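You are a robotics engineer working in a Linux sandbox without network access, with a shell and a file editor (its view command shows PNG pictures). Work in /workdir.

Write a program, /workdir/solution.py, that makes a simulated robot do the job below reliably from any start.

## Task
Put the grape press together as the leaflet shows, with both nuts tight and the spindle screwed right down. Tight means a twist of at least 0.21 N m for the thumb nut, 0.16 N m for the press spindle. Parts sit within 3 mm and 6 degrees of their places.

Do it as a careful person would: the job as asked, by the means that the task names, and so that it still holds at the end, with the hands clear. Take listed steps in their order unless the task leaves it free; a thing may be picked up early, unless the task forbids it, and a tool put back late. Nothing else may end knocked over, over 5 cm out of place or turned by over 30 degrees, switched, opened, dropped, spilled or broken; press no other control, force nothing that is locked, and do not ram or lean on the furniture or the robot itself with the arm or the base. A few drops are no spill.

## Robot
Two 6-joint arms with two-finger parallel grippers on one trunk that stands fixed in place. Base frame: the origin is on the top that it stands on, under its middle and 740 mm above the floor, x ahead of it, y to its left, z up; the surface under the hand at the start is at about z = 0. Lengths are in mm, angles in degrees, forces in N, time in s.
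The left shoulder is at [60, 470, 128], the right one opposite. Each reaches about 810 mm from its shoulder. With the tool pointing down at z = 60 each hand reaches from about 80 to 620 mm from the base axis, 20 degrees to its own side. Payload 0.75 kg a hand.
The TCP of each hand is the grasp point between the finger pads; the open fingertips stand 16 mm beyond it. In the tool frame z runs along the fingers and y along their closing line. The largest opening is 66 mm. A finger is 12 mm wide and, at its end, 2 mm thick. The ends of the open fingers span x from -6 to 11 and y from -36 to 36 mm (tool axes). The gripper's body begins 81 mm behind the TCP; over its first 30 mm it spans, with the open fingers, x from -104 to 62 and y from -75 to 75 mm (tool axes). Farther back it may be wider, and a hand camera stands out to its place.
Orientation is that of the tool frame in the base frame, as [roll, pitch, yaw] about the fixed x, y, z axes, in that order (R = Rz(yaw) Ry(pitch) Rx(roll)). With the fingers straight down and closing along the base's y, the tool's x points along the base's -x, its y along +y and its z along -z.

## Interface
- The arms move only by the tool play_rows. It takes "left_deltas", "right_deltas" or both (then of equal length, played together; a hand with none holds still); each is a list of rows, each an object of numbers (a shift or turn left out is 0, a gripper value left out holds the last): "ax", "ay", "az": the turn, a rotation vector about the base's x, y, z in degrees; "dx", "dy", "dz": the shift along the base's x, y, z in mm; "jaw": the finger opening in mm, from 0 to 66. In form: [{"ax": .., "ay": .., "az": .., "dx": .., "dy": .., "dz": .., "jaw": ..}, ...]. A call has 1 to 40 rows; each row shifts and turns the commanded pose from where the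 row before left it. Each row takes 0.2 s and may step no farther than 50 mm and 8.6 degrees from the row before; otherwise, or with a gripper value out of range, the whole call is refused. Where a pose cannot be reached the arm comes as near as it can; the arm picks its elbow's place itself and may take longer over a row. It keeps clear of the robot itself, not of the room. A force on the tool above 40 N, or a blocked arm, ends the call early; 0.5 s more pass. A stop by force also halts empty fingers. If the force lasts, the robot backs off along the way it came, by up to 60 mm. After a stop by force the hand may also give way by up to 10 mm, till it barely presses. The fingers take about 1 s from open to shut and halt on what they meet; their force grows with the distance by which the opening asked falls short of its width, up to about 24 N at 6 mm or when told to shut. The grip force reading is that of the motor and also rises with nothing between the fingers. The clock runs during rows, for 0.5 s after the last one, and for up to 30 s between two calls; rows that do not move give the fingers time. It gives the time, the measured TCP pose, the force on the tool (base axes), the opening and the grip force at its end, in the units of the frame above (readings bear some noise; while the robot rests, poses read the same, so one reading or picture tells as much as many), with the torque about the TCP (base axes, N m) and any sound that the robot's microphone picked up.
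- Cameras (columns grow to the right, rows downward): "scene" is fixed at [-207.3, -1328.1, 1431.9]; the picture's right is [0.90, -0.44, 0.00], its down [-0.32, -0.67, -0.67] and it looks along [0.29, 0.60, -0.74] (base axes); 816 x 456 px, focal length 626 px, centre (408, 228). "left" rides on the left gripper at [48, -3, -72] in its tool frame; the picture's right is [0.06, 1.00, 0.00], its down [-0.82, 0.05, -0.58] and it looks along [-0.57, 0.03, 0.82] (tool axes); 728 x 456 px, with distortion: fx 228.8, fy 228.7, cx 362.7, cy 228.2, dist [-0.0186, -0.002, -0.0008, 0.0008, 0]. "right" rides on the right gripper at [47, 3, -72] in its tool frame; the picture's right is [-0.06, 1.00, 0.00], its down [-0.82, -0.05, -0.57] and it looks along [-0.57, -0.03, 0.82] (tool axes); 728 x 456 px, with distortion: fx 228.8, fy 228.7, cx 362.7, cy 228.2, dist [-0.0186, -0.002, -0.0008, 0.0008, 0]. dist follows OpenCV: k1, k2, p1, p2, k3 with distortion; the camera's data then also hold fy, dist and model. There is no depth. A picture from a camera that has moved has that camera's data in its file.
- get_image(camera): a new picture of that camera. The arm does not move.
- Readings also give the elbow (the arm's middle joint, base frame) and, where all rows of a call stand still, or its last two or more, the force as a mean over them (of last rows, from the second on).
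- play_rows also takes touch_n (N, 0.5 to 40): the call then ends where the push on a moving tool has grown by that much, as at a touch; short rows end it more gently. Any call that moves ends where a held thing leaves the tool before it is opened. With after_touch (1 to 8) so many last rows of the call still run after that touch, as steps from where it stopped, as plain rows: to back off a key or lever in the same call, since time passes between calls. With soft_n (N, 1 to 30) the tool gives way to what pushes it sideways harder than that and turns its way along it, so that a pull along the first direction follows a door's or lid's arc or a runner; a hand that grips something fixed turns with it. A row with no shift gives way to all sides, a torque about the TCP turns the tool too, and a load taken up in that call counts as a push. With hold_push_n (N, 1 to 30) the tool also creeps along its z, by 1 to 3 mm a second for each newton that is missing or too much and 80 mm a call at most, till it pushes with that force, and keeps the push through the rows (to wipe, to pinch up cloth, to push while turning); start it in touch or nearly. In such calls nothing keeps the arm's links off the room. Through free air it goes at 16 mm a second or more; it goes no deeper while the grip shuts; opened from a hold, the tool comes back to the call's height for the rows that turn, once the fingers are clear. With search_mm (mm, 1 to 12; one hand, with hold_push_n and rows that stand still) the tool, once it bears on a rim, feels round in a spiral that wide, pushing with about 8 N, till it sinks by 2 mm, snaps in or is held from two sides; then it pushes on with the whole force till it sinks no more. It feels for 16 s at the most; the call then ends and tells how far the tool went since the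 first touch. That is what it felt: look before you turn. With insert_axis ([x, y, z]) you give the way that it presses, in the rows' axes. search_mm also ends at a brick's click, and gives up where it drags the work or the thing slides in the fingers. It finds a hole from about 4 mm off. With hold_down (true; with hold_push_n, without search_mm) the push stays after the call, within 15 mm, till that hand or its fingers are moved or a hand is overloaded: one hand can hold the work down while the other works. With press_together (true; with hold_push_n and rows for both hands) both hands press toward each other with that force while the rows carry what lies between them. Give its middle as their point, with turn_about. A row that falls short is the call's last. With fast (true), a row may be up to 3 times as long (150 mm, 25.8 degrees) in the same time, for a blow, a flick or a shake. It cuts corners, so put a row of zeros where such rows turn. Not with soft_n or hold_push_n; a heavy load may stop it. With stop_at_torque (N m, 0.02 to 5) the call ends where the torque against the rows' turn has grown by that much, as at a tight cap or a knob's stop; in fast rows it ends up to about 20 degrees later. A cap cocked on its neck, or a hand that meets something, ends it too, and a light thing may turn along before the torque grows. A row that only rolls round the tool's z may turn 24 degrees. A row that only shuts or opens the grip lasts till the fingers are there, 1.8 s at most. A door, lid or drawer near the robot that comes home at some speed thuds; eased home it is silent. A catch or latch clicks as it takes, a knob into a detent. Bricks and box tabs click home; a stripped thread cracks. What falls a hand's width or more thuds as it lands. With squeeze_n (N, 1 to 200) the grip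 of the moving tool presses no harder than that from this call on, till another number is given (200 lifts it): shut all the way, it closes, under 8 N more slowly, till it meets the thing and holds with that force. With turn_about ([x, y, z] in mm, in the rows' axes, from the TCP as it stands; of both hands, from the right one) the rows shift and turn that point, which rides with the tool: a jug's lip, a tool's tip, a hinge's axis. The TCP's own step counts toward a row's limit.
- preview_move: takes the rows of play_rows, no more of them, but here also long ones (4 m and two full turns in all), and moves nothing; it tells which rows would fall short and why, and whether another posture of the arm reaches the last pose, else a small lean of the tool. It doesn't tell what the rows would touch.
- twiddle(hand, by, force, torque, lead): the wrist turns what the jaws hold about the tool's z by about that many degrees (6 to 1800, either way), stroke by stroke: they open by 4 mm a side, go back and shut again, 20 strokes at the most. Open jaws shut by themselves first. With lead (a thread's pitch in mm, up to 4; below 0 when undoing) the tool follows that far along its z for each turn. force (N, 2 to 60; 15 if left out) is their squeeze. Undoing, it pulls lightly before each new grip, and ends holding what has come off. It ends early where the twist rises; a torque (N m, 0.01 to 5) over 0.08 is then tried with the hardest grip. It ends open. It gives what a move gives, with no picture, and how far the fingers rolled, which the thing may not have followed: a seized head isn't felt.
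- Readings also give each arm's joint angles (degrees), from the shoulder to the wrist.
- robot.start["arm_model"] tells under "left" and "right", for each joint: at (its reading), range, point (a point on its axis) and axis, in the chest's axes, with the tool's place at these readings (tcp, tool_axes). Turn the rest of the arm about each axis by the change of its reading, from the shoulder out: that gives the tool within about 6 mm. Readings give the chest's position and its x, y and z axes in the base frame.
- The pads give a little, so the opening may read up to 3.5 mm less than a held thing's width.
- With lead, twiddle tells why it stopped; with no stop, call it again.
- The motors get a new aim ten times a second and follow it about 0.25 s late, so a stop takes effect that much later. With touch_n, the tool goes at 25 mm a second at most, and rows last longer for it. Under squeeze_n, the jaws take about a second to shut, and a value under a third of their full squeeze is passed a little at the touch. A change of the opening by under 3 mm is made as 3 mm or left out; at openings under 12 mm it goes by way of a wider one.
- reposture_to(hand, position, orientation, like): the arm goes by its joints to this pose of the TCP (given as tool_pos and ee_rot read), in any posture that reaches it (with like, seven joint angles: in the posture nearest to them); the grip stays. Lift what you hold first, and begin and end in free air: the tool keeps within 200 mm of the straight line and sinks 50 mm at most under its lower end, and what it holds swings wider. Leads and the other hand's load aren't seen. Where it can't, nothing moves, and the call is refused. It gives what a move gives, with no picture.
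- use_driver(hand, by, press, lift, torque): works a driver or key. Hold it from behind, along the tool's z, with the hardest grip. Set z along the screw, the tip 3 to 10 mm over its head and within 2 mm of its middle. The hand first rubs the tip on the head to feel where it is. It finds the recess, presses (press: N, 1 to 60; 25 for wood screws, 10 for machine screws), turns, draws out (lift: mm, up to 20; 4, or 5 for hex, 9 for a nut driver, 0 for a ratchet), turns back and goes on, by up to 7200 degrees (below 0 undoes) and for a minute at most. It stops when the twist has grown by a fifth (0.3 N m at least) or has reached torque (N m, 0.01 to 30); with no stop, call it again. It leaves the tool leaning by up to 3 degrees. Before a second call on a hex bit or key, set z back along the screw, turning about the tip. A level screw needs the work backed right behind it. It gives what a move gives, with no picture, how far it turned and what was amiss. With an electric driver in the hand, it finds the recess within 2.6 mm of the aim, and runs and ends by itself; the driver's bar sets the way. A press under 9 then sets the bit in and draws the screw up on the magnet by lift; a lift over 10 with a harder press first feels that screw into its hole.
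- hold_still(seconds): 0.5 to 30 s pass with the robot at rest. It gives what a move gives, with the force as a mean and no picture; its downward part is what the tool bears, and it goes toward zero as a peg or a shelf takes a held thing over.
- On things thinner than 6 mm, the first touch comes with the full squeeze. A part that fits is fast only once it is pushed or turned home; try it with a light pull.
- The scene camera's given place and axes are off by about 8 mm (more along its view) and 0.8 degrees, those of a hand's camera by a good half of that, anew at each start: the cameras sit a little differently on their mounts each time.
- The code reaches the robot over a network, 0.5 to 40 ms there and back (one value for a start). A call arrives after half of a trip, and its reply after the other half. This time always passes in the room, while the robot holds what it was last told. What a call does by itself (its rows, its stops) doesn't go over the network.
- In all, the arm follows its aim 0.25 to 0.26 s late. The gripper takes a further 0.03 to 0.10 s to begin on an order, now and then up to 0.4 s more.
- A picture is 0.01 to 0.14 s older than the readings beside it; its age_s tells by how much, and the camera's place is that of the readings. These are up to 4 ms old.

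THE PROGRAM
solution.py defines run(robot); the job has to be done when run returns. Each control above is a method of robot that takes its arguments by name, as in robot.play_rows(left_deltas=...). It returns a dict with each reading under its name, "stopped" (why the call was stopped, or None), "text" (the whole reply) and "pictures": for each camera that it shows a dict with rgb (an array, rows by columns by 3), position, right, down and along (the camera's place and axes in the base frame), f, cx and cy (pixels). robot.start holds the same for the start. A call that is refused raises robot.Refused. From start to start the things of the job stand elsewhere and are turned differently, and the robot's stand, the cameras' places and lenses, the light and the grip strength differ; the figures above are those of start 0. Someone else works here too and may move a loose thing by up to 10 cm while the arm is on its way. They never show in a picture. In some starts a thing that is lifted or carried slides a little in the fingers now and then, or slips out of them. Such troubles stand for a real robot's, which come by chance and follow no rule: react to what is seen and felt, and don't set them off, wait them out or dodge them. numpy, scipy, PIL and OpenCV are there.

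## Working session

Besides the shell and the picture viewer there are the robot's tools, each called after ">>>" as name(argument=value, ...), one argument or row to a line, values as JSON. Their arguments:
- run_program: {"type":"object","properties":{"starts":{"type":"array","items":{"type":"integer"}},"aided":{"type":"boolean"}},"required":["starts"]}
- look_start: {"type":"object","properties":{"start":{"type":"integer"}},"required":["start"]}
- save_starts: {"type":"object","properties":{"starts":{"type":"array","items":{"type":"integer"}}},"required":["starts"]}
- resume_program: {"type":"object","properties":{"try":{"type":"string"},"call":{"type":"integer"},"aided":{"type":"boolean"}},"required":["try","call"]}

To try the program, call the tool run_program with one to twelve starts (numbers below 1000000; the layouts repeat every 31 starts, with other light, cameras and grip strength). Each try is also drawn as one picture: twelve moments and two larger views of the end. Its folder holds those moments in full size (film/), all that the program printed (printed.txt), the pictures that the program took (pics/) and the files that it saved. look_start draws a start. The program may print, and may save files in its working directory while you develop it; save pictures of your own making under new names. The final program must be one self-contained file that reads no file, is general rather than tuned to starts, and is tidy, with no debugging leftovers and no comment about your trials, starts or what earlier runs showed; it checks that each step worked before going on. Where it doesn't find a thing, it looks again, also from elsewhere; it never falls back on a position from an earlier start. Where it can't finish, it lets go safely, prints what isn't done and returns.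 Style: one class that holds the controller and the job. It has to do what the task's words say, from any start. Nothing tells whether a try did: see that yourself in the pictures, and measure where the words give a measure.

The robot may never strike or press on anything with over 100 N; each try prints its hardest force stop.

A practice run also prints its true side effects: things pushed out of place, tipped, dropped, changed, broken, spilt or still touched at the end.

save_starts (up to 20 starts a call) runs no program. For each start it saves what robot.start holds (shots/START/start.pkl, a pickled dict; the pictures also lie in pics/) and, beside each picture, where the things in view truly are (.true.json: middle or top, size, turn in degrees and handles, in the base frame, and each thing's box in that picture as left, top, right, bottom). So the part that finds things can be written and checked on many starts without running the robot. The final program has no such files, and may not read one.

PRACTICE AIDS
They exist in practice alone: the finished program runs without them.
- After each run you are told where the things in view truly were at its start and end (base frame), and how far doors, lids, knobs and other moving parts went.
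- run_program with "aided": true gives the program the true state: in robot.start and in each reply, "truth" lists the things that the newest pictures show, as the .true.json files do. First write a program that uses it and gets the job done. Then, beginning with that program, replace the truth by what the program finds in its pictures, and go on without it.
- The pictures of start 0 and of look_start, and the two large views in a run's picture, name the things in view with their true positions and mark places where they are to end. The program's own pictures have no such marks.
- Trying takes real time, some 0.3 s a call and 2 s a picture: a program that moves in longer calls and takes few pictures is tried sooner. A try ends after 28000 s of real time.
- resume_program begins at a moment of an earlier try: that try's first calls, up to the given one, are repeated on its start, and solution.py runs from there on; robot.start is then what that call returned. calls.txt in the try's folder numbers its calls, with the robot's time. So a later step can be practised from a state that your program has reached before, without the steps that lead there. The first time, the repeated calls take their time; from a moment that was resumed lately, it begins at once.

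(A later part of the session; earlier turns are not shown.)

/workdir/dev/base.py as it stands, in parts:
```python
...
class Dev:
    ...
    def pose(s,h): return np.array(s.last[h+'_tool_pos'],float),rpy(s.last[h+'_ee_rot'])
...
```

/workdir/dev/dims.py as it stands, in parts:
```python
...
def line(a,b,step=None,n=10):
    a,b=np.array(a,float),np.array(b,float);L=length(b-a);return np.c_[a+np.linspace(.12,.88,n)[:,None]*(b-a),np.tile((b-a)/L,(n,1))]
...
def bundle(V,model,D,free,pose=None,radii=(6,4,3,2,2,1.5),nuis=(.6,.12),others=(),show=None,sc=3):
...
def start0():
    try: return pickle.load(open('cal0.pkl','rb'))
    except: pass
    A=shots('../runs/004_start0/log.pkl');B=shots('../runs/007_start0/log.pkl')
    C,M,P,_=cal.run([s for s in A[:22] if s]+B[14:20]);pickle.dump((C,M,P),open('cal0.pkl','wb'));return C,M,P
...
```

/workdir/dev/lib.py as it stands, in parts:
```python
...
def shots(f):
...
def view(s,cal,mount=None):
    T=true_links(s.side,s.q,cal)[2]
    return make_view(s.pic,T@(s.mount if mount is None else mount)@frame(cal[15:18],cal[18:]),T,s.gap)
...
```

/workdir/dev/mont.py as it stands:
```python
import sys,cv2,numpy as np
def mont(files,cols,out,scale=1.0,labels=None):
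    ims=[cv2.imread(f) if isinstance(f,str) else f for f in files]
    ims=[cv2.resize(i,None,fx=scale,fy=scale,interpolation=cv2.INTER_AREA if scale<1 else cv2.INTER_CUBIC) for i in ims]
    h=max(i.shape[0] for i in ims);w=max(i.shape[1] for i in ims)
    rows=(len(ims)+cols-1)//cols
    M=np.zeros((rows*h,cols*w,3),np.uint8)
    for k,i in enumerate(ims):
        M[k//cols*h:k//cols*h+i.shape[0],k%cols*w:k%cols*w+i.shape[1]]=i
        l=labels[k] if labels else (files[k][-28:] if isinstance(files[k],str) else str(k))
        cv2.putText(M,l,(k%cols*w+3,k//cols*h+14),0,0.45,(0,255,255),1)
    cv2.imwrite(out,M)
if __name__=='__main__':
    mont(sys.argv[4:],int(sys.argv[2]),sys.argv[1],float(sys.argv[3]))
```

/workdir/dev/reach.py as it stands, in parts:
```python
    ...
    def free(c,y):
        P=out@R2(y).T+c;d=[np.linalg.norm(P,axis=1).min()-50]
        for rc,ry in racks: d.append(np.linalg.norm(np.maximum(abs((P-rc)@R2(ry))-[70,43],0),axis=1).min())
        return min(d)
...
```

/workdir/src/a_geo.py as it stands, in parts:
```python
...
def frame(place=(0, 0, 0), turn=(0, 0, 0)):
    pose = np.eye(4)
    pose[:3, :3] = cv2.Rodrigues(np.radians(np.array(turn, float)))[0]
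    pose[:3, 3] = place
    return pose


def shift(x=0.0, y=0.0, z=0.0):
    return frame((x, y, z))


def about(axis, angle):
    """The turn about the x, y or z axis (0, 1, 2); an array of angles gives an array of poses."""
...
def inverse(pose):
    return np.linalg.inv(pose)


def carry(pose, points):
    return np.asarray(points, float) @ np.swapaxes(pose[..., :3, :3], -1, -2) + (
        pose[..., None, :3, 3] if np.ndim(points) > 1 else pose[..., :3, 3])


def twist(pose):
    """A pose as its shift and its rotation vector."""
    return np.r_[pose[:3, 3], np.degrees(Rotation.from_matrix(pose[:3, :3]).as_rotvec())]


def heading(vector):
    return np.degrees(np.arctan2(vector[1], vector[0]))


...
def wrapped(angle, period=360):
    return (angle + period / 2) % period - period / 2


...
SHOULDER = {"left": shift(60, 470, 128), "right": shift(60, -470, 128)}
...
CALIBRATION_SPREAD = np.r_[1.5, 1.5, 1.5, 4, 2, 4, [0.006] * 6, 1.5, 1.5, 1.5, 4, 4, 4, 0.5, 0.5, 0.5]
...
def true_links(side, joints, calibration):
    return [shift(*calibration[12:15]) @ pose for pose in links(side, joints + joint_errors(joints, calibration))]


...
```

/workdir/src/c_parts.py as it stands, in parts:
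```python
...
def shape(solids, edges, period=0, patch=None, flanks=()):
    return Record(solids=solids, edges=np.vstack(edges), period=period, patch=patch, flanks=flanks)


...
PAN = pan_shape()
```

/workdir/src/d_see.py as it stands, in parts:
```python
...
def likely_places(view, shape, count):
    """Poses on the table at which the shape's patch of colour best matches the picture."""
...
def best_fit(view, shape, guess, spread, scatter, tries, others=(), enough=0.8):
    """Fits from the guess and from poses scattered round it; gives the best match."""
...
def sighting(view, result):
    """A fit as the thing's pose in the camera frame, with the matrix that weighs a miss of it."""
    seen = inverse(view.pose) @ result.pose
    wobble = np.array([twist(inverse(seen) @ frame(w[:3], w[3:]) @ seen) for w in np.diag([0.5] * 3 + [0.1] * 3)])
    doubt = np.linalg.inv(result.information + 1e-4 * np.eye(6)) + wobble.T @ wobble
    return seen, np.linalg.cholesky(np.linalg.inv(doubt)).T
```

View /workdir/tmp/a.png

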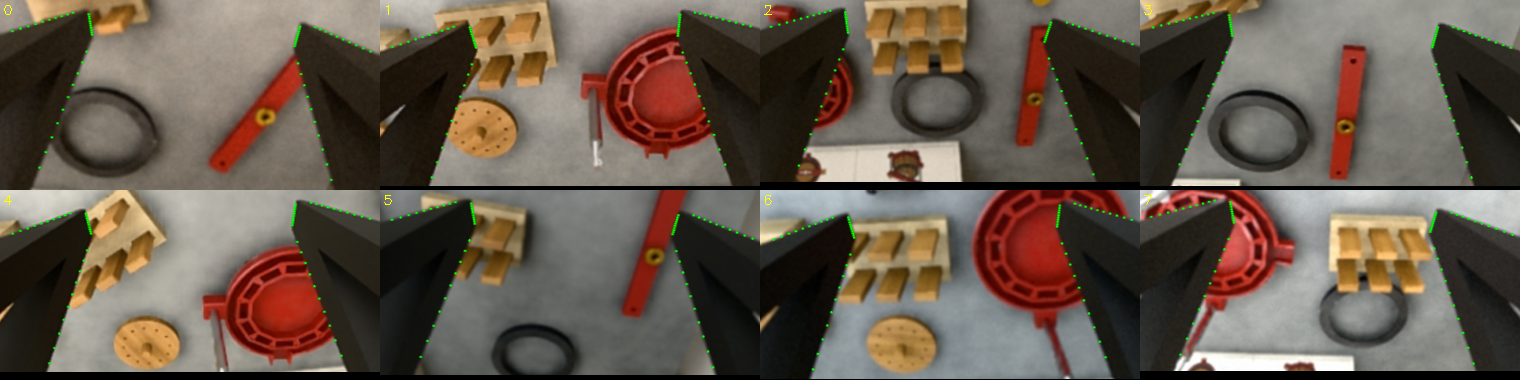

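```bash
cd /workdir/dev; cat > t.py <<'E'
from dims import *
C,M,P=start0();B=shots('../runs/007_start0/log.pkl')
def fing(g):
    E=[]
    for k in(1,-1):
        y=g.gap/2+g.b;E+=[line((-1.57,k*y,16),(8.27,k*y,16),1),line((8.27,k*(y+2.41),16),(14,k*(y+12.47),-10),1)]
    return shape([],E)
for I in((0,1,2,3),(5,6,7,8)):
    s=B[I[0]];v=view(s,C[s.side],M[s.side]);v.free[:]=True;T=true_links(s.side,s.q,C[s.side])[2]
    f=fit(v,fing(Record(gap=s.gap,b=1.06)),T,[4,4,4,.1,.1,.1]);rel=inverse(v.pose)@f.pose;print(twist(inverse(T)@f.pose),f.match)
    for i in I:
        s=B[i];v=view(s,C[s.side],M[s.side]);v.free[:]=True
        print(s.gap,end=' ');bundle([v],fing,dict(gap=s.gap,b=1.),['b'],[v.pose@rel],nuis=(.01,.01))
E
python t.py
```

```text
[-0.21 -0.06  0.84  0.07  0.   -0.16] 0.8722087672566875
66.0 res 0.14 b=1.06(0.1)
45.1 res 0.13 b=0.67(0.1)
25.1 res 0.13 b=0.34(0.1)
12.1 res 0.08 b=0.15(0.1)
[ 0.23  1.28  1.62 -0.04  0.01  0.07] 0.9774700380348247
66.0 res 0.06 b=1.07(0.1)
45.1 res 0.08 b=0.65(0.1)
25.1 res 0.09 b=0.28(0.1)
12.1 res 0.13 b=0.13(0.1)
```

```bash
cd /workdir/src; cat >> c_parts.py <<'E'


def finger_shape(gap):
    """The outlines of the fingertips, in the tool frame."""
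    outlines = (((-0.4, 0, 16), (9.1, 0, 16)), ((9.1, 2.3, 16), (14.6, 12, -9.1)), ((-0.4, 0, 16), (-17.2, 4.8, -28.5)))
    return shape([], [line(*(np.add(ends, (0, gap / 2 - 0.1, 0)) * (1, side, 1)), 1.5)
                      for ends in outlines for side in (-1, 1)])
E
cd ../dev; cat > cal.py <<'E'
from lib import *
def calibrate(obs,mounts,x0,free=1e-3):
    def un(x): return {'left':x[:21],'right':x[21:42]},shift(x[42],x[43],x[45])@about(2,x[44])
    def res(x):
        C,P=un(x);out=[x[:42]/np.tile(CALIBRATION_SPREAD,2)]
        for h,q,seen,W in obs:
            m=mounts[h]@frame(C[h][15:18],C[h][18:])
            if q is None: e=W@twist(inverse(m@seen))
            else:
                seen=seen.copy();seen[:3,3]*=1+x[46]/100;e=W@twist(inverse(true_links(h,q,C[h])[2]@m@seen)@P)
            out.append(e/(1+e@e/30)**.25)
        return np.concatenate(out+[x[45:]/[10*free,2*free]])
    s=least_squares(res,x0,x_scale=np.r_[np.tile(CALIBRATION_SPREAD,2),5,5,1,free,free],ftol=1e-4);return s.x,*un(s.x),s
def run(S,verbose=1):
    mounts={h:[s for s in S if s and s.side==h][0].mount for h in SHOULDER};x=np.zeros(47);C={'left':x[:21],'right':x[:21]};obs=[];P=None;used=[]
    for h in SHOULDER:
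        s=[s for s in S if s and s.side==h and s.gap>60][0];v=view(s,C[h],mounts[h]);v.free[:]=True
        f=best_fit(v,finger_shape(s.gap),true_links(h,s.q,C[h])[2],[6,6,6,.3,.3,.3],[4,4,4,0,0,0],60);print('fingers',round(f.match,2),end=' ')
        obs.append((h,None,*sighting(v,f)))
    x,C,_,sol=calibrate(obs,mounts,x)
    for s in S:
        v=view(s,C[s.side],mounts[s.side]);n=sum(o[0]==s.side for o in obs)
        if n<3:
            G=likely_places(v,PAN,1 if P is not None else 3)
            if P is not None: G=[shift(*g[:3,3])@about(2,heading(P[:,0])+wrapped(heading(g[:,0])-heading(P[:,0]),90)) for g in G]
        else: G=[P]
        f=max([best_fit(v,PAN,g,[40,40,30,6,6,10],[5,5,6,3,3,3],25) for g in G],key=merit,default=Record(match=0,share=0))
        if f.match<.55 or f.share<.45: print('  skip',round(f.match,2),round(f.share,2));continue
        if P is None: x[42:45]=*f.pose[:2,3],heading(f.pose[:,0])
        obs.append((s.side,s.q,*sighting(v,f)));used.append(s);x,C,P,sol=calibrate(obs,mounts,x)
    if verbose:
        print('pan',x[42:45],'chi',np.square(sol.fun[42:-2]).reshape(-1,6).sum(1).round())
        for h in C: print('  ',h,C[h][:6],C[h][6:12]*100,C[h][12:])
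        x2,_,_,s2=calibrate(obs,mounts,x,1);print('   dz, scale',x2[45:],np.sqrt(np.diag(np.linalg.inv(s2.jac.T@s2.jac)))[45:],sol.cost,s2.cost)
    return C,mounts,P,used
if __name__=='__main__':
  out={}
  for st in(1,4,7,9,11,12):
    S=shots(f'../runs/009_start{st}/log.pkl');t=[t for s in S for t in s.truth if 'pan' in t['name']][0];print(st,carry(shift(*t['centre'])@about(2,t['yaw']),[0,10,0]),t['yaw'])
    C,M,P,used=run(S[6:]);out[st]=C,M,P
  pickle.dump(out,open('cal9.pkl','wb'))
E
python cal.py; rm cal0.pkl; python -c "
import dims;dims.start0()"
```

```text
1 [ 364.1  -123.61   94.  ] 82.0
fingers 0.84 fingers 0.96   skip 0 0
pan [ 367.17 -119.59   83.26] chi [3. 2. 3. 7. 1. 1. 3. 1. 1. 1. 2. 3. 2. 1. 1. 5. 1.]
   left [ 2.27 -1.34  1.27 -3.33  1.27 -2.11] [ 0.41  0.63 -0.17 -0.48 -0.08 -0.11] [ 0.18  0.98  0.66  2.33 -4.89 -3.45 -0.5   0.35 -0.23]
   right [ 0.65  0.65 -1.28 -0.06 -1.38 -1.67] [ 0.43  0.63  0.62 -0.05 -0.31 -0.03] [-0.18 -0.98 -0.36  4.41  1.45 -2.23 -0.09  0.16  0.31]
   dz, scale [ 3.79 -1.6 ] [2.13 0.42] 28.707375350610803 21.541237503030082
4 [390.91   3.82  94.  ] -11.0
fingers 0.91 fingers 0.62 pan [394.3    5.09 -10.5 ] chi [2. 5. 1. 2. 5. 3. 1. 1. 4. 2. 2. 2. 1. 1. 1. 2. 2. 6. 8. 5.]
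   left [-1.4   0.41 -0.83  4.12 -0.28  5.9 ] [ 0.16  0.78  0.7  -0.28 -0.23 -0.07] [-0.01 -1.32  1.15 -5.74 -3.7   6.58  0.09  0.34  0.25]
   right [ 1.25  0.79 -0.01 -2.34 -1.16 -2.61] [-0.61 -0.47 -0.01  0.91 -0.12 -0.11] [ 0.01  1.32 -0.22  2.79  3.37  6.6   0.21  0.37 -0.44]
   dz, scale [-1.45 -0.07] [2.49 0.51] 41.214638034778254 40.860351980074405
7 [ 423.01 -108.48   94.  ] 87.0
fingers 0.96 fingers 0.97   skip 0 0
pan [ 428.45 -103.04   87.24] chi [2. 1. 1. 4. 1. 1. 1. 2. 1. 1. 1. 2. 1. 1. 0. 3. 2.]
   left [ 0.31 -0.49  0.87  1.91 -0.37  1.28] [ 0.44  0.45  0.01 -0.35 -0.09 -0.02] [ 0.03 -0.33  0.86  1.72 -0.12 -0.48 -0.29 -0.34 -0.33]
   right [ 0.21  0.26 -0.59  0.28 -2.26  1.92] [ 0.59  0.59  0.59  0.12 -0.24 -0.04] [-0.03  0.33  0.6   0.33 -1.15 -3.09 -0.23 -0.02 -0.59]
   dz, scale [ 0.57 -1.  ] [2.17 0.4 ] 17.387748374531544 13.670302790861195
9 [ 299.17 -155.     94.  ] -179.0
fingers 0.87 fingers 0.93   skip 0 0
pan [ 291.78 -153.89  181.06] chi [3. 4. 1. 2. 5. 6. 8. 3. 3. 1. 1. 2. 1. 0. 1. 5. 3.]
   left [-0.07 -1.31  1.17  0.08  0.28 -3.17] [ 0.71  0.43  0.   -0.35  0.16 -0.15] [-0.    1.86 -0.46  2.01 -5.49  4.27 -0.47  0.1  -0.13]
   right [ 0.01  0.26 -1.32  1.09  2.77  0.74] [ 0.38  0.55  0.45 -0.5  -0.39 -0.01] [ 0.   -1.86 -0.09  2.55 -2.87 -5.34 -0.36  0.42  0.2 ]
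   dz, scale [ 4.77 -1.75] [2.1  0.44] 35.653343580217 27.820989807560522
11 [330.61  77.1   94.  ] 172.0
fingers 0.91 fingers 0.96 pan [330.26  75.95 171.39] chi [ 4.  1.  2.  1.  6. 13.  2.  4.  3.  1.  3.  0.  1.  4.  2.  3.  2.  2. 34.  4.]
   left [-0.38  0.44 -0.35  1.84 -0.34  1.89] [ 0.76  0.56  0.41 -0.04 -0.46 -0.12] [-0.1   0.01  1.68  1.04 -3.69  6.77 -0.44  0.1   0.23]
   right [-1.31  0.03 -0.14  1.4   2.02 -4.13] [ 0.29  0.8   0.64 -0.53  0.2  -0.02] [ 0.1  -0.01  1.09 -3.39 -1.91 -3.04 -0.21 -0.26 -0.03]
   dz, scale [-1.25 -1.01] [1.97 0.37] 55.929455222223 50.132917698367486
12 [340.87 -66.04  94.  ] -5.0
fingers 0.93 fingers 0.8   skip 0 0
pan [338.04 -64.04  -4.4 ] chi [1. 5. 3. 3. 3. 1. 1. 1. 1. 1. 1. 1. 3. 3. 1. 1. 0. 2. 4.]
   left [ 0.24 -0.27 -0.17  0.23  2.15 -1.52] [ 0.26  0.76  0.26 -0.6  -0.28 -0.01] [ 0.03  0.1   0.74  0.66 -4.7  -6.09 -0.23  0.25 -0.01]
   right [ 0.31  0.05 -0.4  -1.08  0.38 -2.48] [ 0.93  0.32  0.26 -0.12 -0.13 -0.14] [-0.03 -0.1   1.93 -0.13  2.8   4.8  -0.39  0.02  0.08]
   dz, scale [-1.23 -0.85] [2.17 0.42] 26.51450267902364 22.30792772849986
fingers 0.96 fingers 0.67 pan [ 383.23 -120.95  -95.22] chi [  1.   7.   2.   1.   2.   3.   3.   1.   1.   2.   0.   1.   4.   2.   3.   2.   1.   1.   1.   3.  11.   8.   6.   6. 219.   2.   4.   1.   1.   3.]
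   left [-1.    0.11 -0.66  2.3  -2.05  1.66] [ 0.75  0.11  0.28 -0.19 -0.1  -0.29] [-0.11 -0.17  0.42  1.71 -0.38  0.46 -0.28  0.62  0.3 ]
   right [-0.87 -0.42  0.28  0.14 -0.54  0.78] [ 1.23  1.43  1.07 -0.47  0.39 -0.04] [ 0.11  0.17  1.93  7.91  1.96  1.54 -0.29  0.1  -0.1 ]
   dz, scale [ 0.14 -1.56] [1.85 0.29] 164.38410062325522 149.0494841305103
```

```bash
cd /workdir; ls -la . src dev; cat src/a_geo.py
```

```text
.:
total 48
drwxr-xr-x  9 agent agent 4096 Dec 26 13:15 .
drwxr-xr-x 22 root  root  4096 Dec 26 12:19 ..
drwxr-xr-x  2 agent agent 4096 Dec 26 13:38 dev
drwxr-xr-x  2 agent agent 4096 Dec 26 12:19 pics
drwxr-xr-x 17 agent agent 4096 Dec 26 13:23 runs
drwxr-xr-x 18 agent agent 4096 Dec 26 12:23 shots
-rw-r--r--  1 agent agent 5463 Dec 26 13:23 solution.py
drwxr-xr-x  2 agent agent 4096 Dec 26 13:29 src
drwxr-xr-x  3 agent agent 4096 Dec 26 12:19 start0
drwxr-xr-x  2 agent agent 4096 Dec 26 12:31 tmp

dev:
total 168
drwxr-xr-x 2 agent agent  4096 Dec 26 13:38 .
drwxr-xr-x 9 agent agent  4096 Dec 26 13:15 ..
-rw-r--r-- 1 agent agent  1312 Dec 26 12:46 a6.py
-rw-r--r-- 1 agent agent  3586 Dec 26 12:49 base.py
-rw-r--r-- 1 agent agent  2607 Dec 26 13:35 cal.py
-rw-r--r-- 1 agent agent  1023 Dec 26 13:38 cal0.pkl
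-rw-r--r-- 1 agent agent  5509 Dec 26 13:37 cal9.pkl
-rw-r--r-- 1 agent agent  3718 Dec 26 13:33 dims.py
-rw-r--r-- 1 agent agent   691 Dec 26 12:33 f_pan.py
-rw-r--r-- 1 agent agent  8233 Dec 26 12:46 geo.py
-rw-r--r-- 1 agent agent  6602 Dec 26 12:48 k1.pkl
-rw-r--r-- 1 agent agent  1357 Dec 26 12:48 k1.py
-rw-r--r-- 1 agent agent  1358 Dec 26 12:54 k2.py
-rw-r--r-- 1 agent agent 30899 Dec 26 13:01 k3.pkl
-rw-r--r-- 1 agent agent   707 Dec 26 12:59 k3.py
-rw-r--r-- 1 agent agent  1202 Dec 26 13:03 k4.py
-rw-r--r-- 1 agent agent 27743 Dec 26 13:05 k5.pkl
-rw-r--r-- 1 agent agent  1970 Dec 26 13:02 k5.py
-rw-r--r-- 1 agent agent  3805 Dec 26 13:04 k6.py
-rw-r--r-- 1 agent agent  1719 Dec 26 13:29 lib.py
-rw-r--r-- 1 agent agent  1185 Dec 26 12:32 m_pan.py
-rw-r--r-- 1 agent agent   792 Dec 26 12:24 mont.py
-rw-r--r-- 1 agent agent  3910 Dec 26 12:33 pan.pkl
-rw-r--r-- 1 agent agent  1919 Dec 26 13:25 reach.py
-rw-r--r-- 1 agent agent   686 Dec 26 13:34 t.py

src:
total 44
drwxr-xr-x 2 agent agent 4096 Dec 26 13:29 .
drwxr-xr-x 9 agent agent 4096 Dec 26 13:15 ..
-rw-r--r-- 1 agent agent 4661 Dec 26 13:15 a_geo.py
-rw-r--r-- 1 agent agent 3393 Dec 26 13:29 b_shape.py
-rw-r--r-- 1 agent agent 2283 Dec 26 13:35 c_parts.py
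-rw-r--r-- 1 agent agent 9080 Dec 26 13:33 d_see.py
-rw-r--r-- 1 agent agent  802 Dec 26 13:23 x_prev.py
-rw-r--r-- 1 agent agent 3758 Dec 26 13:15 x_survey.py
"""Puts the grape press together with two arms, guided by the hand cameras.

Lengths are in mm and angles in degrees. A pose is a 4x4 matrix, in the base frame unless said otherwise.
"""
from itertools import product
from types import SimpleNamespace as Record

import cv2
import numpy as np
from scipy.optimize import least_squares
from scipy.spatial.transform import Rotation


# ---------------------------------------------------------------- poses

def frame(place=(0, 0, 0), turn=(0, 0, 0)):
    pose = np.eye(4)
    pose[:3, :3] = cv2.Rodrigues(np.radians(np.array(turn, float)))[0]
    pose[:3, 3] = place
    return pose


def shift(x=0.0, y=0.0, z=0.0):
    return frame((x, y, z))


def about(axis, angle):
    """The turn about the x, y or z axis (0, 1, 2); an array of angles gives an array of poses."""
    pose = np.zeros(np.shape(angle) + (4, 4)) + np.eye(4)
    i, j = (axis + 1) % 3, (axis + 2) % 3
    pose[..., i, i] = pose[..., j, j] = np.cos(np.radians(angle))
    pose[..., j, i] = np.sin(np.radians(angle))
    pose[..., i, j] = -pose[..., j, i]
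    return pose


def pointing(yaw, lean=0.0):
    """A tool that points down, its camera facing yaw and its fingers swung toward there by lean."""
    return about(2, yaw) @ about(1, 180 - lean)


def inverse(pose):
    return np.linalg.inv(pose)


def carry(pose, points):
    return np.asarray(points, float) @ np.swapaxes(pose[..., :3, :3], -1, -2) + (
        pose[..., None, :3, 3] if np.ndim(points) > 1 else pose[..., :3, 3])


def twist(pose):
    """A pose as its shift and its rotation vector."""
    return np.r_[pose[:3, 3], np.degrees(Rotation.from_matrix(pose[:3, :3]).as_rotvec())]


def heading(vector):
    return np.degrees(np.arctan2(vector[1], vector[0]))


def tilt(pose):
    return np.degrees(np.arccos(np.clip(pose[2, 2], -1, 1)))


def wrapped(angle, period=360):
    return (angle + period / 2) % period - period / 2


def length(vectors):
    return np.linalg.norm(vectors, axis=-1)


def apart(a, b):
    """The level distance between two poses."""
    return length(a[:2, 3] - b[:2, 3])


# ---------------------------------------------------------------- the arm
# Joints: waist, shoulder, elbow, forearm roll, wrist pitch, wrist roll.

SHOULDER = {"left": shift(60, 470, 128), "right": shift(60, -470, 128)}
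UPPER_ARM, FOREARM, HAND = shift(60, 0, 300), shift(300), shift(200) @ about(1, 90)
JOINT_LOW = np.array([-165, -95, 24, -165, 15, -170])
JOINT_HIGH = np.array([165, 66, 168, 165, 122, 170])
JOINT_MIDDLE = np.array([0, 10, 70, 0, 90, 0])
FRICTION_BAND = np.array([0.25, 1.0, 0.5, 0.3, 0.3, 0.3])   # how far a moving joint trails its aim
SMALLEST_TURN = np.array([0.04, 0.1, 0.06, 0.25, 0.3, 0.25])
# A calibration holds six joint offsets, six joint gains, the shoulder's shift and the camera's twist.
CALIBRATION_SPREAD = np.r_[1.5, 1.5, 1.5, 4, 2, 4, [0.006] * 6, 1.5, 1.5, 1.5, 4, 4, 4, 0.5, 0.5, 0.5]


def links(side, joints):
    """The poses of the elbow, the wrist and the tool."""
    q = np.moveaxis(np.asarray(joints, float), -1, 0)
    elbow = SHOULDER[side] @ about(2, q[0]) @ about(1, q[1]) @ UPPER_ARM @ about(1, q[2] - 90)
    wrist = elbow @ about(0, q[3]) @ FOREARM @ about(1, q[4])
    return elbow, wrist, wrist @ about(0, q[5]) @ HAND


def solve(side, tool):
    """The joint angles of a tool pose; beyond reach they are those of the stretched arm."""
    wrist = inverse(SHOULDER[side]) @ tool @ inverse(HAND)
    x, y, z = wrist[:3, 3]
    out, upper, fore = np.hypot(x, y), length(UPPER_ARM[:3, 3]), FOREARM[0, 3]
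    span = np.hypot(out, z)
    rise = np.arctan2(z, out) + np.arccos(np.clip((upper ** 2 + span ** 2 - fore ** 2) / (2 * upper * span), -1, 1))
    shoulder = heading(UPPER_ARM[[0, 2], 3]) - np.degrees(rise)
    pitch = -heading((out - upper * np.cos(rise), z - upper * np.sin(rise)))
    m = (about(2, heading((x, y))) @ about(1, pitch)).T @ wrist
    return np.array([heading((x, y)), shoulder, pitch - shoulder + 90, heading((-m[2, 0], m[1, 0])),
                     np.degrees(np.arccos(np.clip(m[0, 0], -1, 1))), heading((m[0, 2], m[0, 1]))])


def joint_room(joints):
    return np.minimum(joints - JOINT_LOW, JOINT_HIGH - joints).min(-1)


def joint_errors(joints, calibration):
    return calibration[:6] + calibration[6:12] * (joints - JOINT_MIDDLE)


def true_links(side, joints, calibration):
    return [shift(*calibration[12:15]) @ pose for pose in links(side, joints + joint_errors(joints, calibration))]


def row_between(before, after):
    turn = twist(after @ inverse(before))[3:]
    return dict(zip(("dx", "dy", "dz", "ax", "ay", "az"), np.r_[after[:3, 3] - before[:3, 3], turn].tolist()))
```

```bash
cd /workdir; cat src/b_shape.py src/c_parts.py src/d_see.py
```

```text
# ---------------------------------------------------------------- solids
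# A solid is (pose, half sizes, bore): a box where bore is None, else a drum or tube about its z.

def box(x, y, z, pose=np.eye(4)):
    """A box between the given pairs of coordinates."""
    span = np.array([x, y, z], float)
    return pose @ frame(span.mean(1)), np.ptp(span, axis=1) / 2, None


def drum(radius, z, pose=np.eye(4), bore=0.0):
    return box((-radius, radius), (-radius, radius), z, pose)[:2] + (bore,)


def placed(pose, solids):
    return [(pose @ own, half, bore) for own, half, bore in solids]


def gaps(points, solids, horizon=80.0):
    """Each point's distance from the nearest solid, up to the horizon; below zero inside one."""
    nearest = np.full(len(points), horizon)
    low, high = points.min(0) - horizon, points.max(0) + horizon
    for pose, half, bore in solids:
        extent = np.abs(pose[:3, :3]) @ half
        if (pose[:3, 3] + extent < low).any() or (pose[:3, 3] - extent > high).any():
            continue
        local = np.abs(pose[:3, :3].T @ (points - pose[:3, 3]).T)
        out = local - half[:, None]
        if bore is not None:
            radius = np.hypot(local[0], local[1])
            out = np.stack([np.maximum(radius - half[0], bore - radius) if bore else radius - half[0], out[2]])
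        nearest = np.minimum(nearest, np.sqrt((np.maximum(out, 0) ** 2).sum(0)) + np.minimum(out.max(0), 0))
    return nearest


def hidden(eye, points, solids):
    """Which points a solid hides from the eye."""
    distance = length(eye - points)
    rays = (eye - points) / distance[:, None]
    along, blocked = np.full(len(points), 1.0), np.zeros(len(points), bool)
    for _ in range(18):
        gap = gaps(points + np.minimum(along, distance)[:, None] * rays, solids)
        blocked |= gap < -0.05
        along += np.maximum(gap, 1 + 0.12 * along)
    return blocked


# ---------------------------------------------------------------- edges
# Edges are rows of a point and the unit tangent there.

def line(a, b, step=2.5):
    a, b = np.array(a, float), np.array(b, float)
    size = length(b - a)
    along = np.linspace(min(1.5 / size, 0.25), 1 - min(1.5 / size, 0.25), int(np.clip(size / step, 3, 30)))
    return np.c_[a + along[:, None] * (b - a), np.tile((b - a) / size, (len(along), 1))]


def circle(radius, z, x=0.0, y=0.0):
    angle = np.linspace(0, 2 * np.pi, int(np.clip(2.5 * radius, 12, 90)), endpoint=False)
    cos, sin = np.cos(angle), np.sin(angle)
    return np.c_[x + radius * cos, y + radius * sin, 0 * cos + z, -sin, cos, 0 * cos]


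def rectangle(x, y, z):
    corners = [(x, y, z), (-x, y, z), (-x, -y, z), (x, -y, z)]
    return np.vstack([line(corners[k - 1], corners[k]) for k in range(4)])


def uprights(x, y, z):
    return np.vstack([line((i * x, j * y, z[0]), (i * x, j * y, z[1])) for i, j in product((-1, 1), (-1, 1))])


def moved(pose, edges):
    return np.c_[carry(pose, edges[:, :3]), edges[:, 3:] @ pose[:3, :3].T]


def flanks(solid, eye):
    """The two straight outlines of a drum as the eye sees it."""
    pose, (radius, _, half), _ = solid
    x, y, _ = carry(inverse(pose), eye)
    spread = np.degrees(np.arccos(min(radius / np.hypot(x, y), 1)))
    side = line((radius, 0, -half), (radius, 0, half))
    return np.vstack([moved(pose @ about(2, heading((x, y)) + turn), side) for turn in (-spread, spread)])


# ---------------------------------------------------------------- the parts
# Each part's origin is the middle of its underside. A shape holds its solids, its sharp edges, the drums whose
# flanks show, the turn after which it looks the same (0: any) and a patch (tint, height, outline) to find it by.

RING_TOP, POCKET_RADIUS, POST_RADIUS, POST_TOP, STUD_TOP = 38.0, 70.7, 116.0, 157.5, 188.0
FLAT = (-20, 20)


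def shape(solids, edges, period=0, patch=None, flanks=()):
    return Record(solids=solids, edges=np.vstack(edges), period=period, patch=patch, flanks=flanks)


def pan_shape():
    tangent = np.tan(np.radians(15))
    pocket = np.vstack([line((58.05, -58.05 * tangent, RING_TOP), (58.05, 58.05 * tangent, RING_TOP), 6),
                        line((82.5, -82.5 * tangent, RING_TOP), (82.5, 82.5 * tangent, RING_TOP), 8),
                        moved(shift(POCKET_RADIUS), rectangle(6.43, 14.45, RING_TOP))[::2]])
    rim = np.vstack([circle(95.7, RING_TOP), circle(100.9, RING_TOP)])
    edges = [moved(about(2, 30 * k), pocket) for k in range(12)]
    edges.append(rim[(np.abs(rim[:, 1]) > 18) & ((np.abs(rim[:, 0]) > 20) | (rim[:, 1] > 0))])
    solids = [drum(84, (0, RING_TOP), bore=58.5), drum(101, (0, RING_TOP), bore=95.7), drum(100, (0, 18)),
              box((-17.6, 17.6), (-121, -100), (10, RING_TOP))]
    for side in (-1, 1):
        edges += [line((side * 17.6, -101, RING_TOP), (side * 17.6, -121, RING_TOP))]
        edges += [moved(shift(side * POST_RADIUS), rectangle(15, 15.6, RING_TOP - 1.5))]
        solids += [box((side * 101, side * 131), (-15.6, 15.6), (0, RING_TOP - 1.6)),
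                   drum(7.5, (0, POST_TOP), shift(side * POST_RADIUS)), drum(4, (0, STUD_TOP), shift(side * POST_RADIUS))]
    patch = [drum(101, FLAT), box((-131, 131), (-15, 15), FLAT), box((-17, 17), (-121, 0), FLAT)]
    return shape(solids, edges, 360, ("red", RING_TOP, patch))


PAN = pan_shape()


def finger_shape(gap):
    """The outlines of the fingertips, in the tool frame."""
    outlines = (((-0.4, 0, 16), (9.1, 0, 16)), ((9.1, 2.3, 16), (14.6, 12, -9.1)), ((-0.4, 0, 16), (-17.2, 4.8, -28.5)))
    return shape([], [line(*(np.add(ends, (0, gap / 2 - 0.1, 0)) * (1, side, 1)), 1.5)
                      for ends in outlines for side in (-1, 1)])


# ---------------------------------------------------------------- pictures

def finger_shadow(gap):
    """For each finger, points in the tool frame whose hull covers it in the hand camera's picture."""
    finger = np.array([(9, -1, 18), (-8, -1, 18), (9, 4, 18), (18, 18, -20), (24, 200, -50), (-30, 2, -45),
                       (-30, 5, -80), (-20, 200, -80), (0, 7, -66)], float) + (0, gap / 2, 0)
    return finger, finger * (1, -1, 1)


def make_view(picture, camera, tool, gap):
    view = Record(pose=camera, eye=camera[:3, 3], image=cv2.GaussianBlur(picture["rgb"].astype(np.float32), (0, 0), 0.6),
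                  focal=np.array([picture["f"], picture.get("fy", picture["f"])]),
                  centre=np.array([picture["cx"], picture["cy"]]), lens=picture.get("dist", np.zeros(5)))
    cover = np.zeros(view.image.shape[:2], np.uint8)
    for finger in finger_shadow(gap):
        local = carry(inverse(camera) @ tool, finger)
        pixels = local[:, :2] / np.maximum(local[:, 2:], 2) * view.focal + view.centre
        cv2.fillConvexPoly(cover, cv2.convexHull(pixels.astype(np.int32)), 1)
    cover[[0, -1]] = cover[:, [0, -1]] = 1
    view.free = cv2.dilate(cover, np.ones((5, 5), np.uint8)) == 0
    return view


def project(view, points):
    local = (points - view.eye) @ view.pose[:3, :3]
    x, y = np.clip(np.moveaxis(local[..., :2] / np.maximum(local[..., 2:], 1e-3), -1, 0), -2.4, 2.4)
    k1, k2, p1, p2 = view.lens[:4]
    square = x * x + y * y
    radial = 1 + k1 * square + k2 * square ** 2
    return view.centre + view.focal * np.stack([x * radial + 2 * p1 * x * y + p2 * (square + 2 * x * x),
                                                y * radial + 2 * p2 * x * y + p1 * (square + 2 * y * y)], -1)


def sample(image, pixels, smooth=cv2.INTER_LINEAR):
    return cv2.remap(image, pixels.astype(np.float32), None, smooth, borderMode=cv2.BORDER_REPLICATE)


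def in_sight(view, pixels):
    column, row = np.moveaxis(np.clip(pixels.round(), 0, np.array(view.free.shape[::-1]) - 1).astype(int), -1, 0)
    return view.free[row, column]


def seek_edges(view, edges, radius):
    """Looks across each edge for a step in colour; gives its pixel, the direction of search and whether it is real."""
    pixels = project(view, edges[:, :3])
    along = project(view, edges[:, :3] + 0.2 * edges[:, 3:]) - pixels
    along /= length(along)[:, None] + 1e-9
    across = along[:, ::-1] * (-1, 1)
    steps = np.arange(-radius - 1, radius + 1.1, 0.5)
    track = pixels[:, None] + steps[:, None] * across[:, None]
    colour = sum(sample(view.image, track + k * along[:, None], cv2.INTER_CUBIC) for k in (-1, 0, 1)) / 3
    slope = length(colour[:, 2:] - colour[:, :-2]) / np.sqrt(colour[:, 1:-1].mean(2).clip(0) / 100 + 0.2)
    before, middle, after = slope[:, :-2], slope[:, 1:-1], slope[:, 2:]
    appeal = np.sqrt(middle) * ((middle >= before) & (middle > after)) * np.exp(-(steps[2:-2] / radius) ** 2)
    best = np.arange(len(edges)), appeal.argmax(1)
    curve = np.minimum(before - 2 * middle + after, -1e-6)[best]
    found = pixels + (steps[2:-2][best[1]] + np.clip(0.25 * (before - after)[best] / curve, -0.5, 0.5))[:, None] * across
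    return found, across, (appeal[best] > 0) & (middle[best] > 4) & in_sight(view, found)


def fit(view, shape, guess, spread, others=(), start=None, radii=(7, 5, 3.5, 2.5, 2)):
    """Lays a shape's edges on the picture. spread is the doubt in the guess, as a twist in the shape's frame."""
    pose, stiffness = guess if start is None else start, np.diag(1 / np.square(spread))
    nudges = np.array([frame(step[:3], step[3:]) for step in np.eye(7, 6, -1) * 0.01])
    for radius in radii:
        eye = carry(inverse(pose), view.eye)
        whole = np.vstack([shape.edges] + [flanks(solid, eye) for solid in shape.flanks])
        whole = whole[~hidden(eye, whole[:, :3], shape.solids)]
        edges = whole[in_sight(view, project(view, carry(pose, whole[:, :3])))]
        if len(edges) and len(others):
            edges = edges[~hidden(view.eye, carry(pose, edges[:, :3]), others)]
        if len(edges) < 10:
            return Record(pose=guess, match=0.0, share=0.0)
        found, across, real = seek_edges(view, moved(pose, edges), radius)
        scale = max(0.45, radius / 5)
        for _ in range(3):
            misses = ((project(view, carry(pose @ nudges, edges[:, :3])) - found) * across).sum(-1)
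            miss, slopes = misses[0], (misses[1:] - misses[0]) / 0.01
            weighted = slopes * real / (scale ** 2 + miss ** 2) * min(0.5, 100 / len(edges))
            information = weighted @ slopes.T
            step = -np.linalg.solve(information + stiffness, weighted @ miss + stiffness @ twist(inverse(guess) @ pose))
            pose = pose @ frame(step[:3], step[3:])
    return Record(pose=pose, match=np.mean(real * np.exp(-(miss / 0.8) ** 2)), share=len(edges) / len(whole),
                  information=information)


PLAN_STEP = 3.0
PLAN = np.stack(np.meshgrid(np.arange(-100, 780, PLAN_STEP), np.arange(-780, 700, PLAN_STEP), indexing="ij"), -1)


def plan_view(view, height):
    """The picture laid on a level plane: how red, wooden, coloured and dark each spot is, and where that is known."""
    points = np.dstack([PLAN, np.full(PLAN.shape[:2], height)])
    pixels = project(view, points)
    known = in_sight(view, pixels) & (length(PLAN - view.eye[:2]) < 1.7 * (view.eye[2] - height))
    colour = sample(view.image, pixels) + 4
    if known.sum() > 100:
        tints = colour[known] / colour[known].mean(1, keepdims=True)
        colour /= np.median(tints[np.ptp(tints, axis=1) <= np.median(np.ptp(tints, axis=1))], axis=0)
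    red, green, blue = np.moveaxis(colour, -1, 0)
    reddish = np.clip((1 - green / red - 0.42) / 0.12, 0, 1)
    coloured = np.clip((1 - blue / red - 0.14) / 0.1, 0, 1)
    ground = cv2.morphologyEx(cv2.blur(red * known, (3, 3)), cv2.MORPH_CLOSE, np.ones((17, 17), np.uint8)) + 1
    dark = np.clip((1 - red / ground - 0.12) / 0.25, 0, 1) * (1 - coloured)
    return dict(red=reddish, warm=coloured * (1 - reddish), coloured=coloured, dark=dark, known=known.astype(np.float32))


def likely_places(view, shape, count):
    """Poses on the table at which the shape's patch of colour best matches the picture."""
    tint, height, patch = shape.patch
    plan = plan_view(view, height)
    rows, columns = (np.flatnonzero(plan["known"].any(axis)) for axis in (1, 0))
    if not len(rows):
        return []
    window = slice(rows[0], rows[-1] + 1), slice(columns[0], columns[-1] + 1)
    known, inner = plan["known"][window], plan[tint][window]
    outer = inner if tint == "dark" else plan["coloured"][window]
    reach = int(max(length(pose[:2, 3]) + length(half[:2]) for pose, half, _ in patch) / PLAN_STEP) + 5
    grid = np.mgrid[-reach:reach + 1, -reach:reach + 1, 0:1].reshape(3, -1).T * PLAN_STEP + (0, 0, height - 0.5)
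    yaws = np.arange(0, shape.period, 180 / reach) if shape.period else [0.0]
    scores = []
    for yaw in yaws:
        gap = gaps(carry(about(2, -yaw), grid), placed(shift(z=height), patch)).reshape(2 * reach + 1, -1)
        score = 0
        for area, image, sign in ((gap < -1, inner, 1), ((gap > 3) & (gap < 13), outer, -1)):
            total, seen = (cv2.filter2D(layer.astype(np.float32), -1, (area / area.sum()).astype(np.float32),
                                        borderType=cv2.BORDER_CONSTANT) for layer in (image * known, known))
            score = score + sign * total / np.maximum(seen, 0.7) - (seen < 0.4)
        scores.append(score)
    scores, places = np.array(scores), []
    while len(places) < count and scores.max() > 0.3:
        turn, row, column = np.unravel_index(scores.argmax(), scores.shape)
        spot = PLAN[window][row, column]
        places.append(shift(*spot) @ about(2, yaws[turn]))
        alike = np.abs(wrapped(np.subtract(yaws, yaws[turn]), shape.period or 360)) < 40
        scores[alike[:, None, None] & (length(PLAN[window] - spot) < 25)] = 0
    return places


def best_fit(view, shape, guess, spread, scatter, tries, others=(), enough=0.8):
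    """Fits from the guess and from poses scattered round it; gives the best match."""
    random, best = np.random.default_rng(0), Record(pose=guess, match=0.0, share=0.0)
    for attempt in range(tries):
        offset = random.normal(size=6) * scatter * min(attempt / 4, 1)
        result = fit(view, shape, guess, spread, others, start=guess @ frame(offset[:3], offset[3:]))
        best = max(best, result, key=merit)
        if best.match > enough:
            break
    return best


def merit(result):
    return result.match * min(result.share / 0.5, 1)


def sighting(view, result):
    """A fit as the thing's pose in the camera frame, with the matrix that weighs a miss of it."""
    seen = inverse(view.pose) @ result.pose
    wobble = np.array([twist(inverse(seen) @ frame(w[:3], w[3:]) @ seen) for w in np.diag([0.5] * 3 + [0.1] * 3)])
    doubt = np.linalg.inv(result.information + 1e-4 * np.eye(6)) + wobble.T @ wobble
    return seen, np.linalg.cholesky(np.linalg.inv(doubt)).T
```

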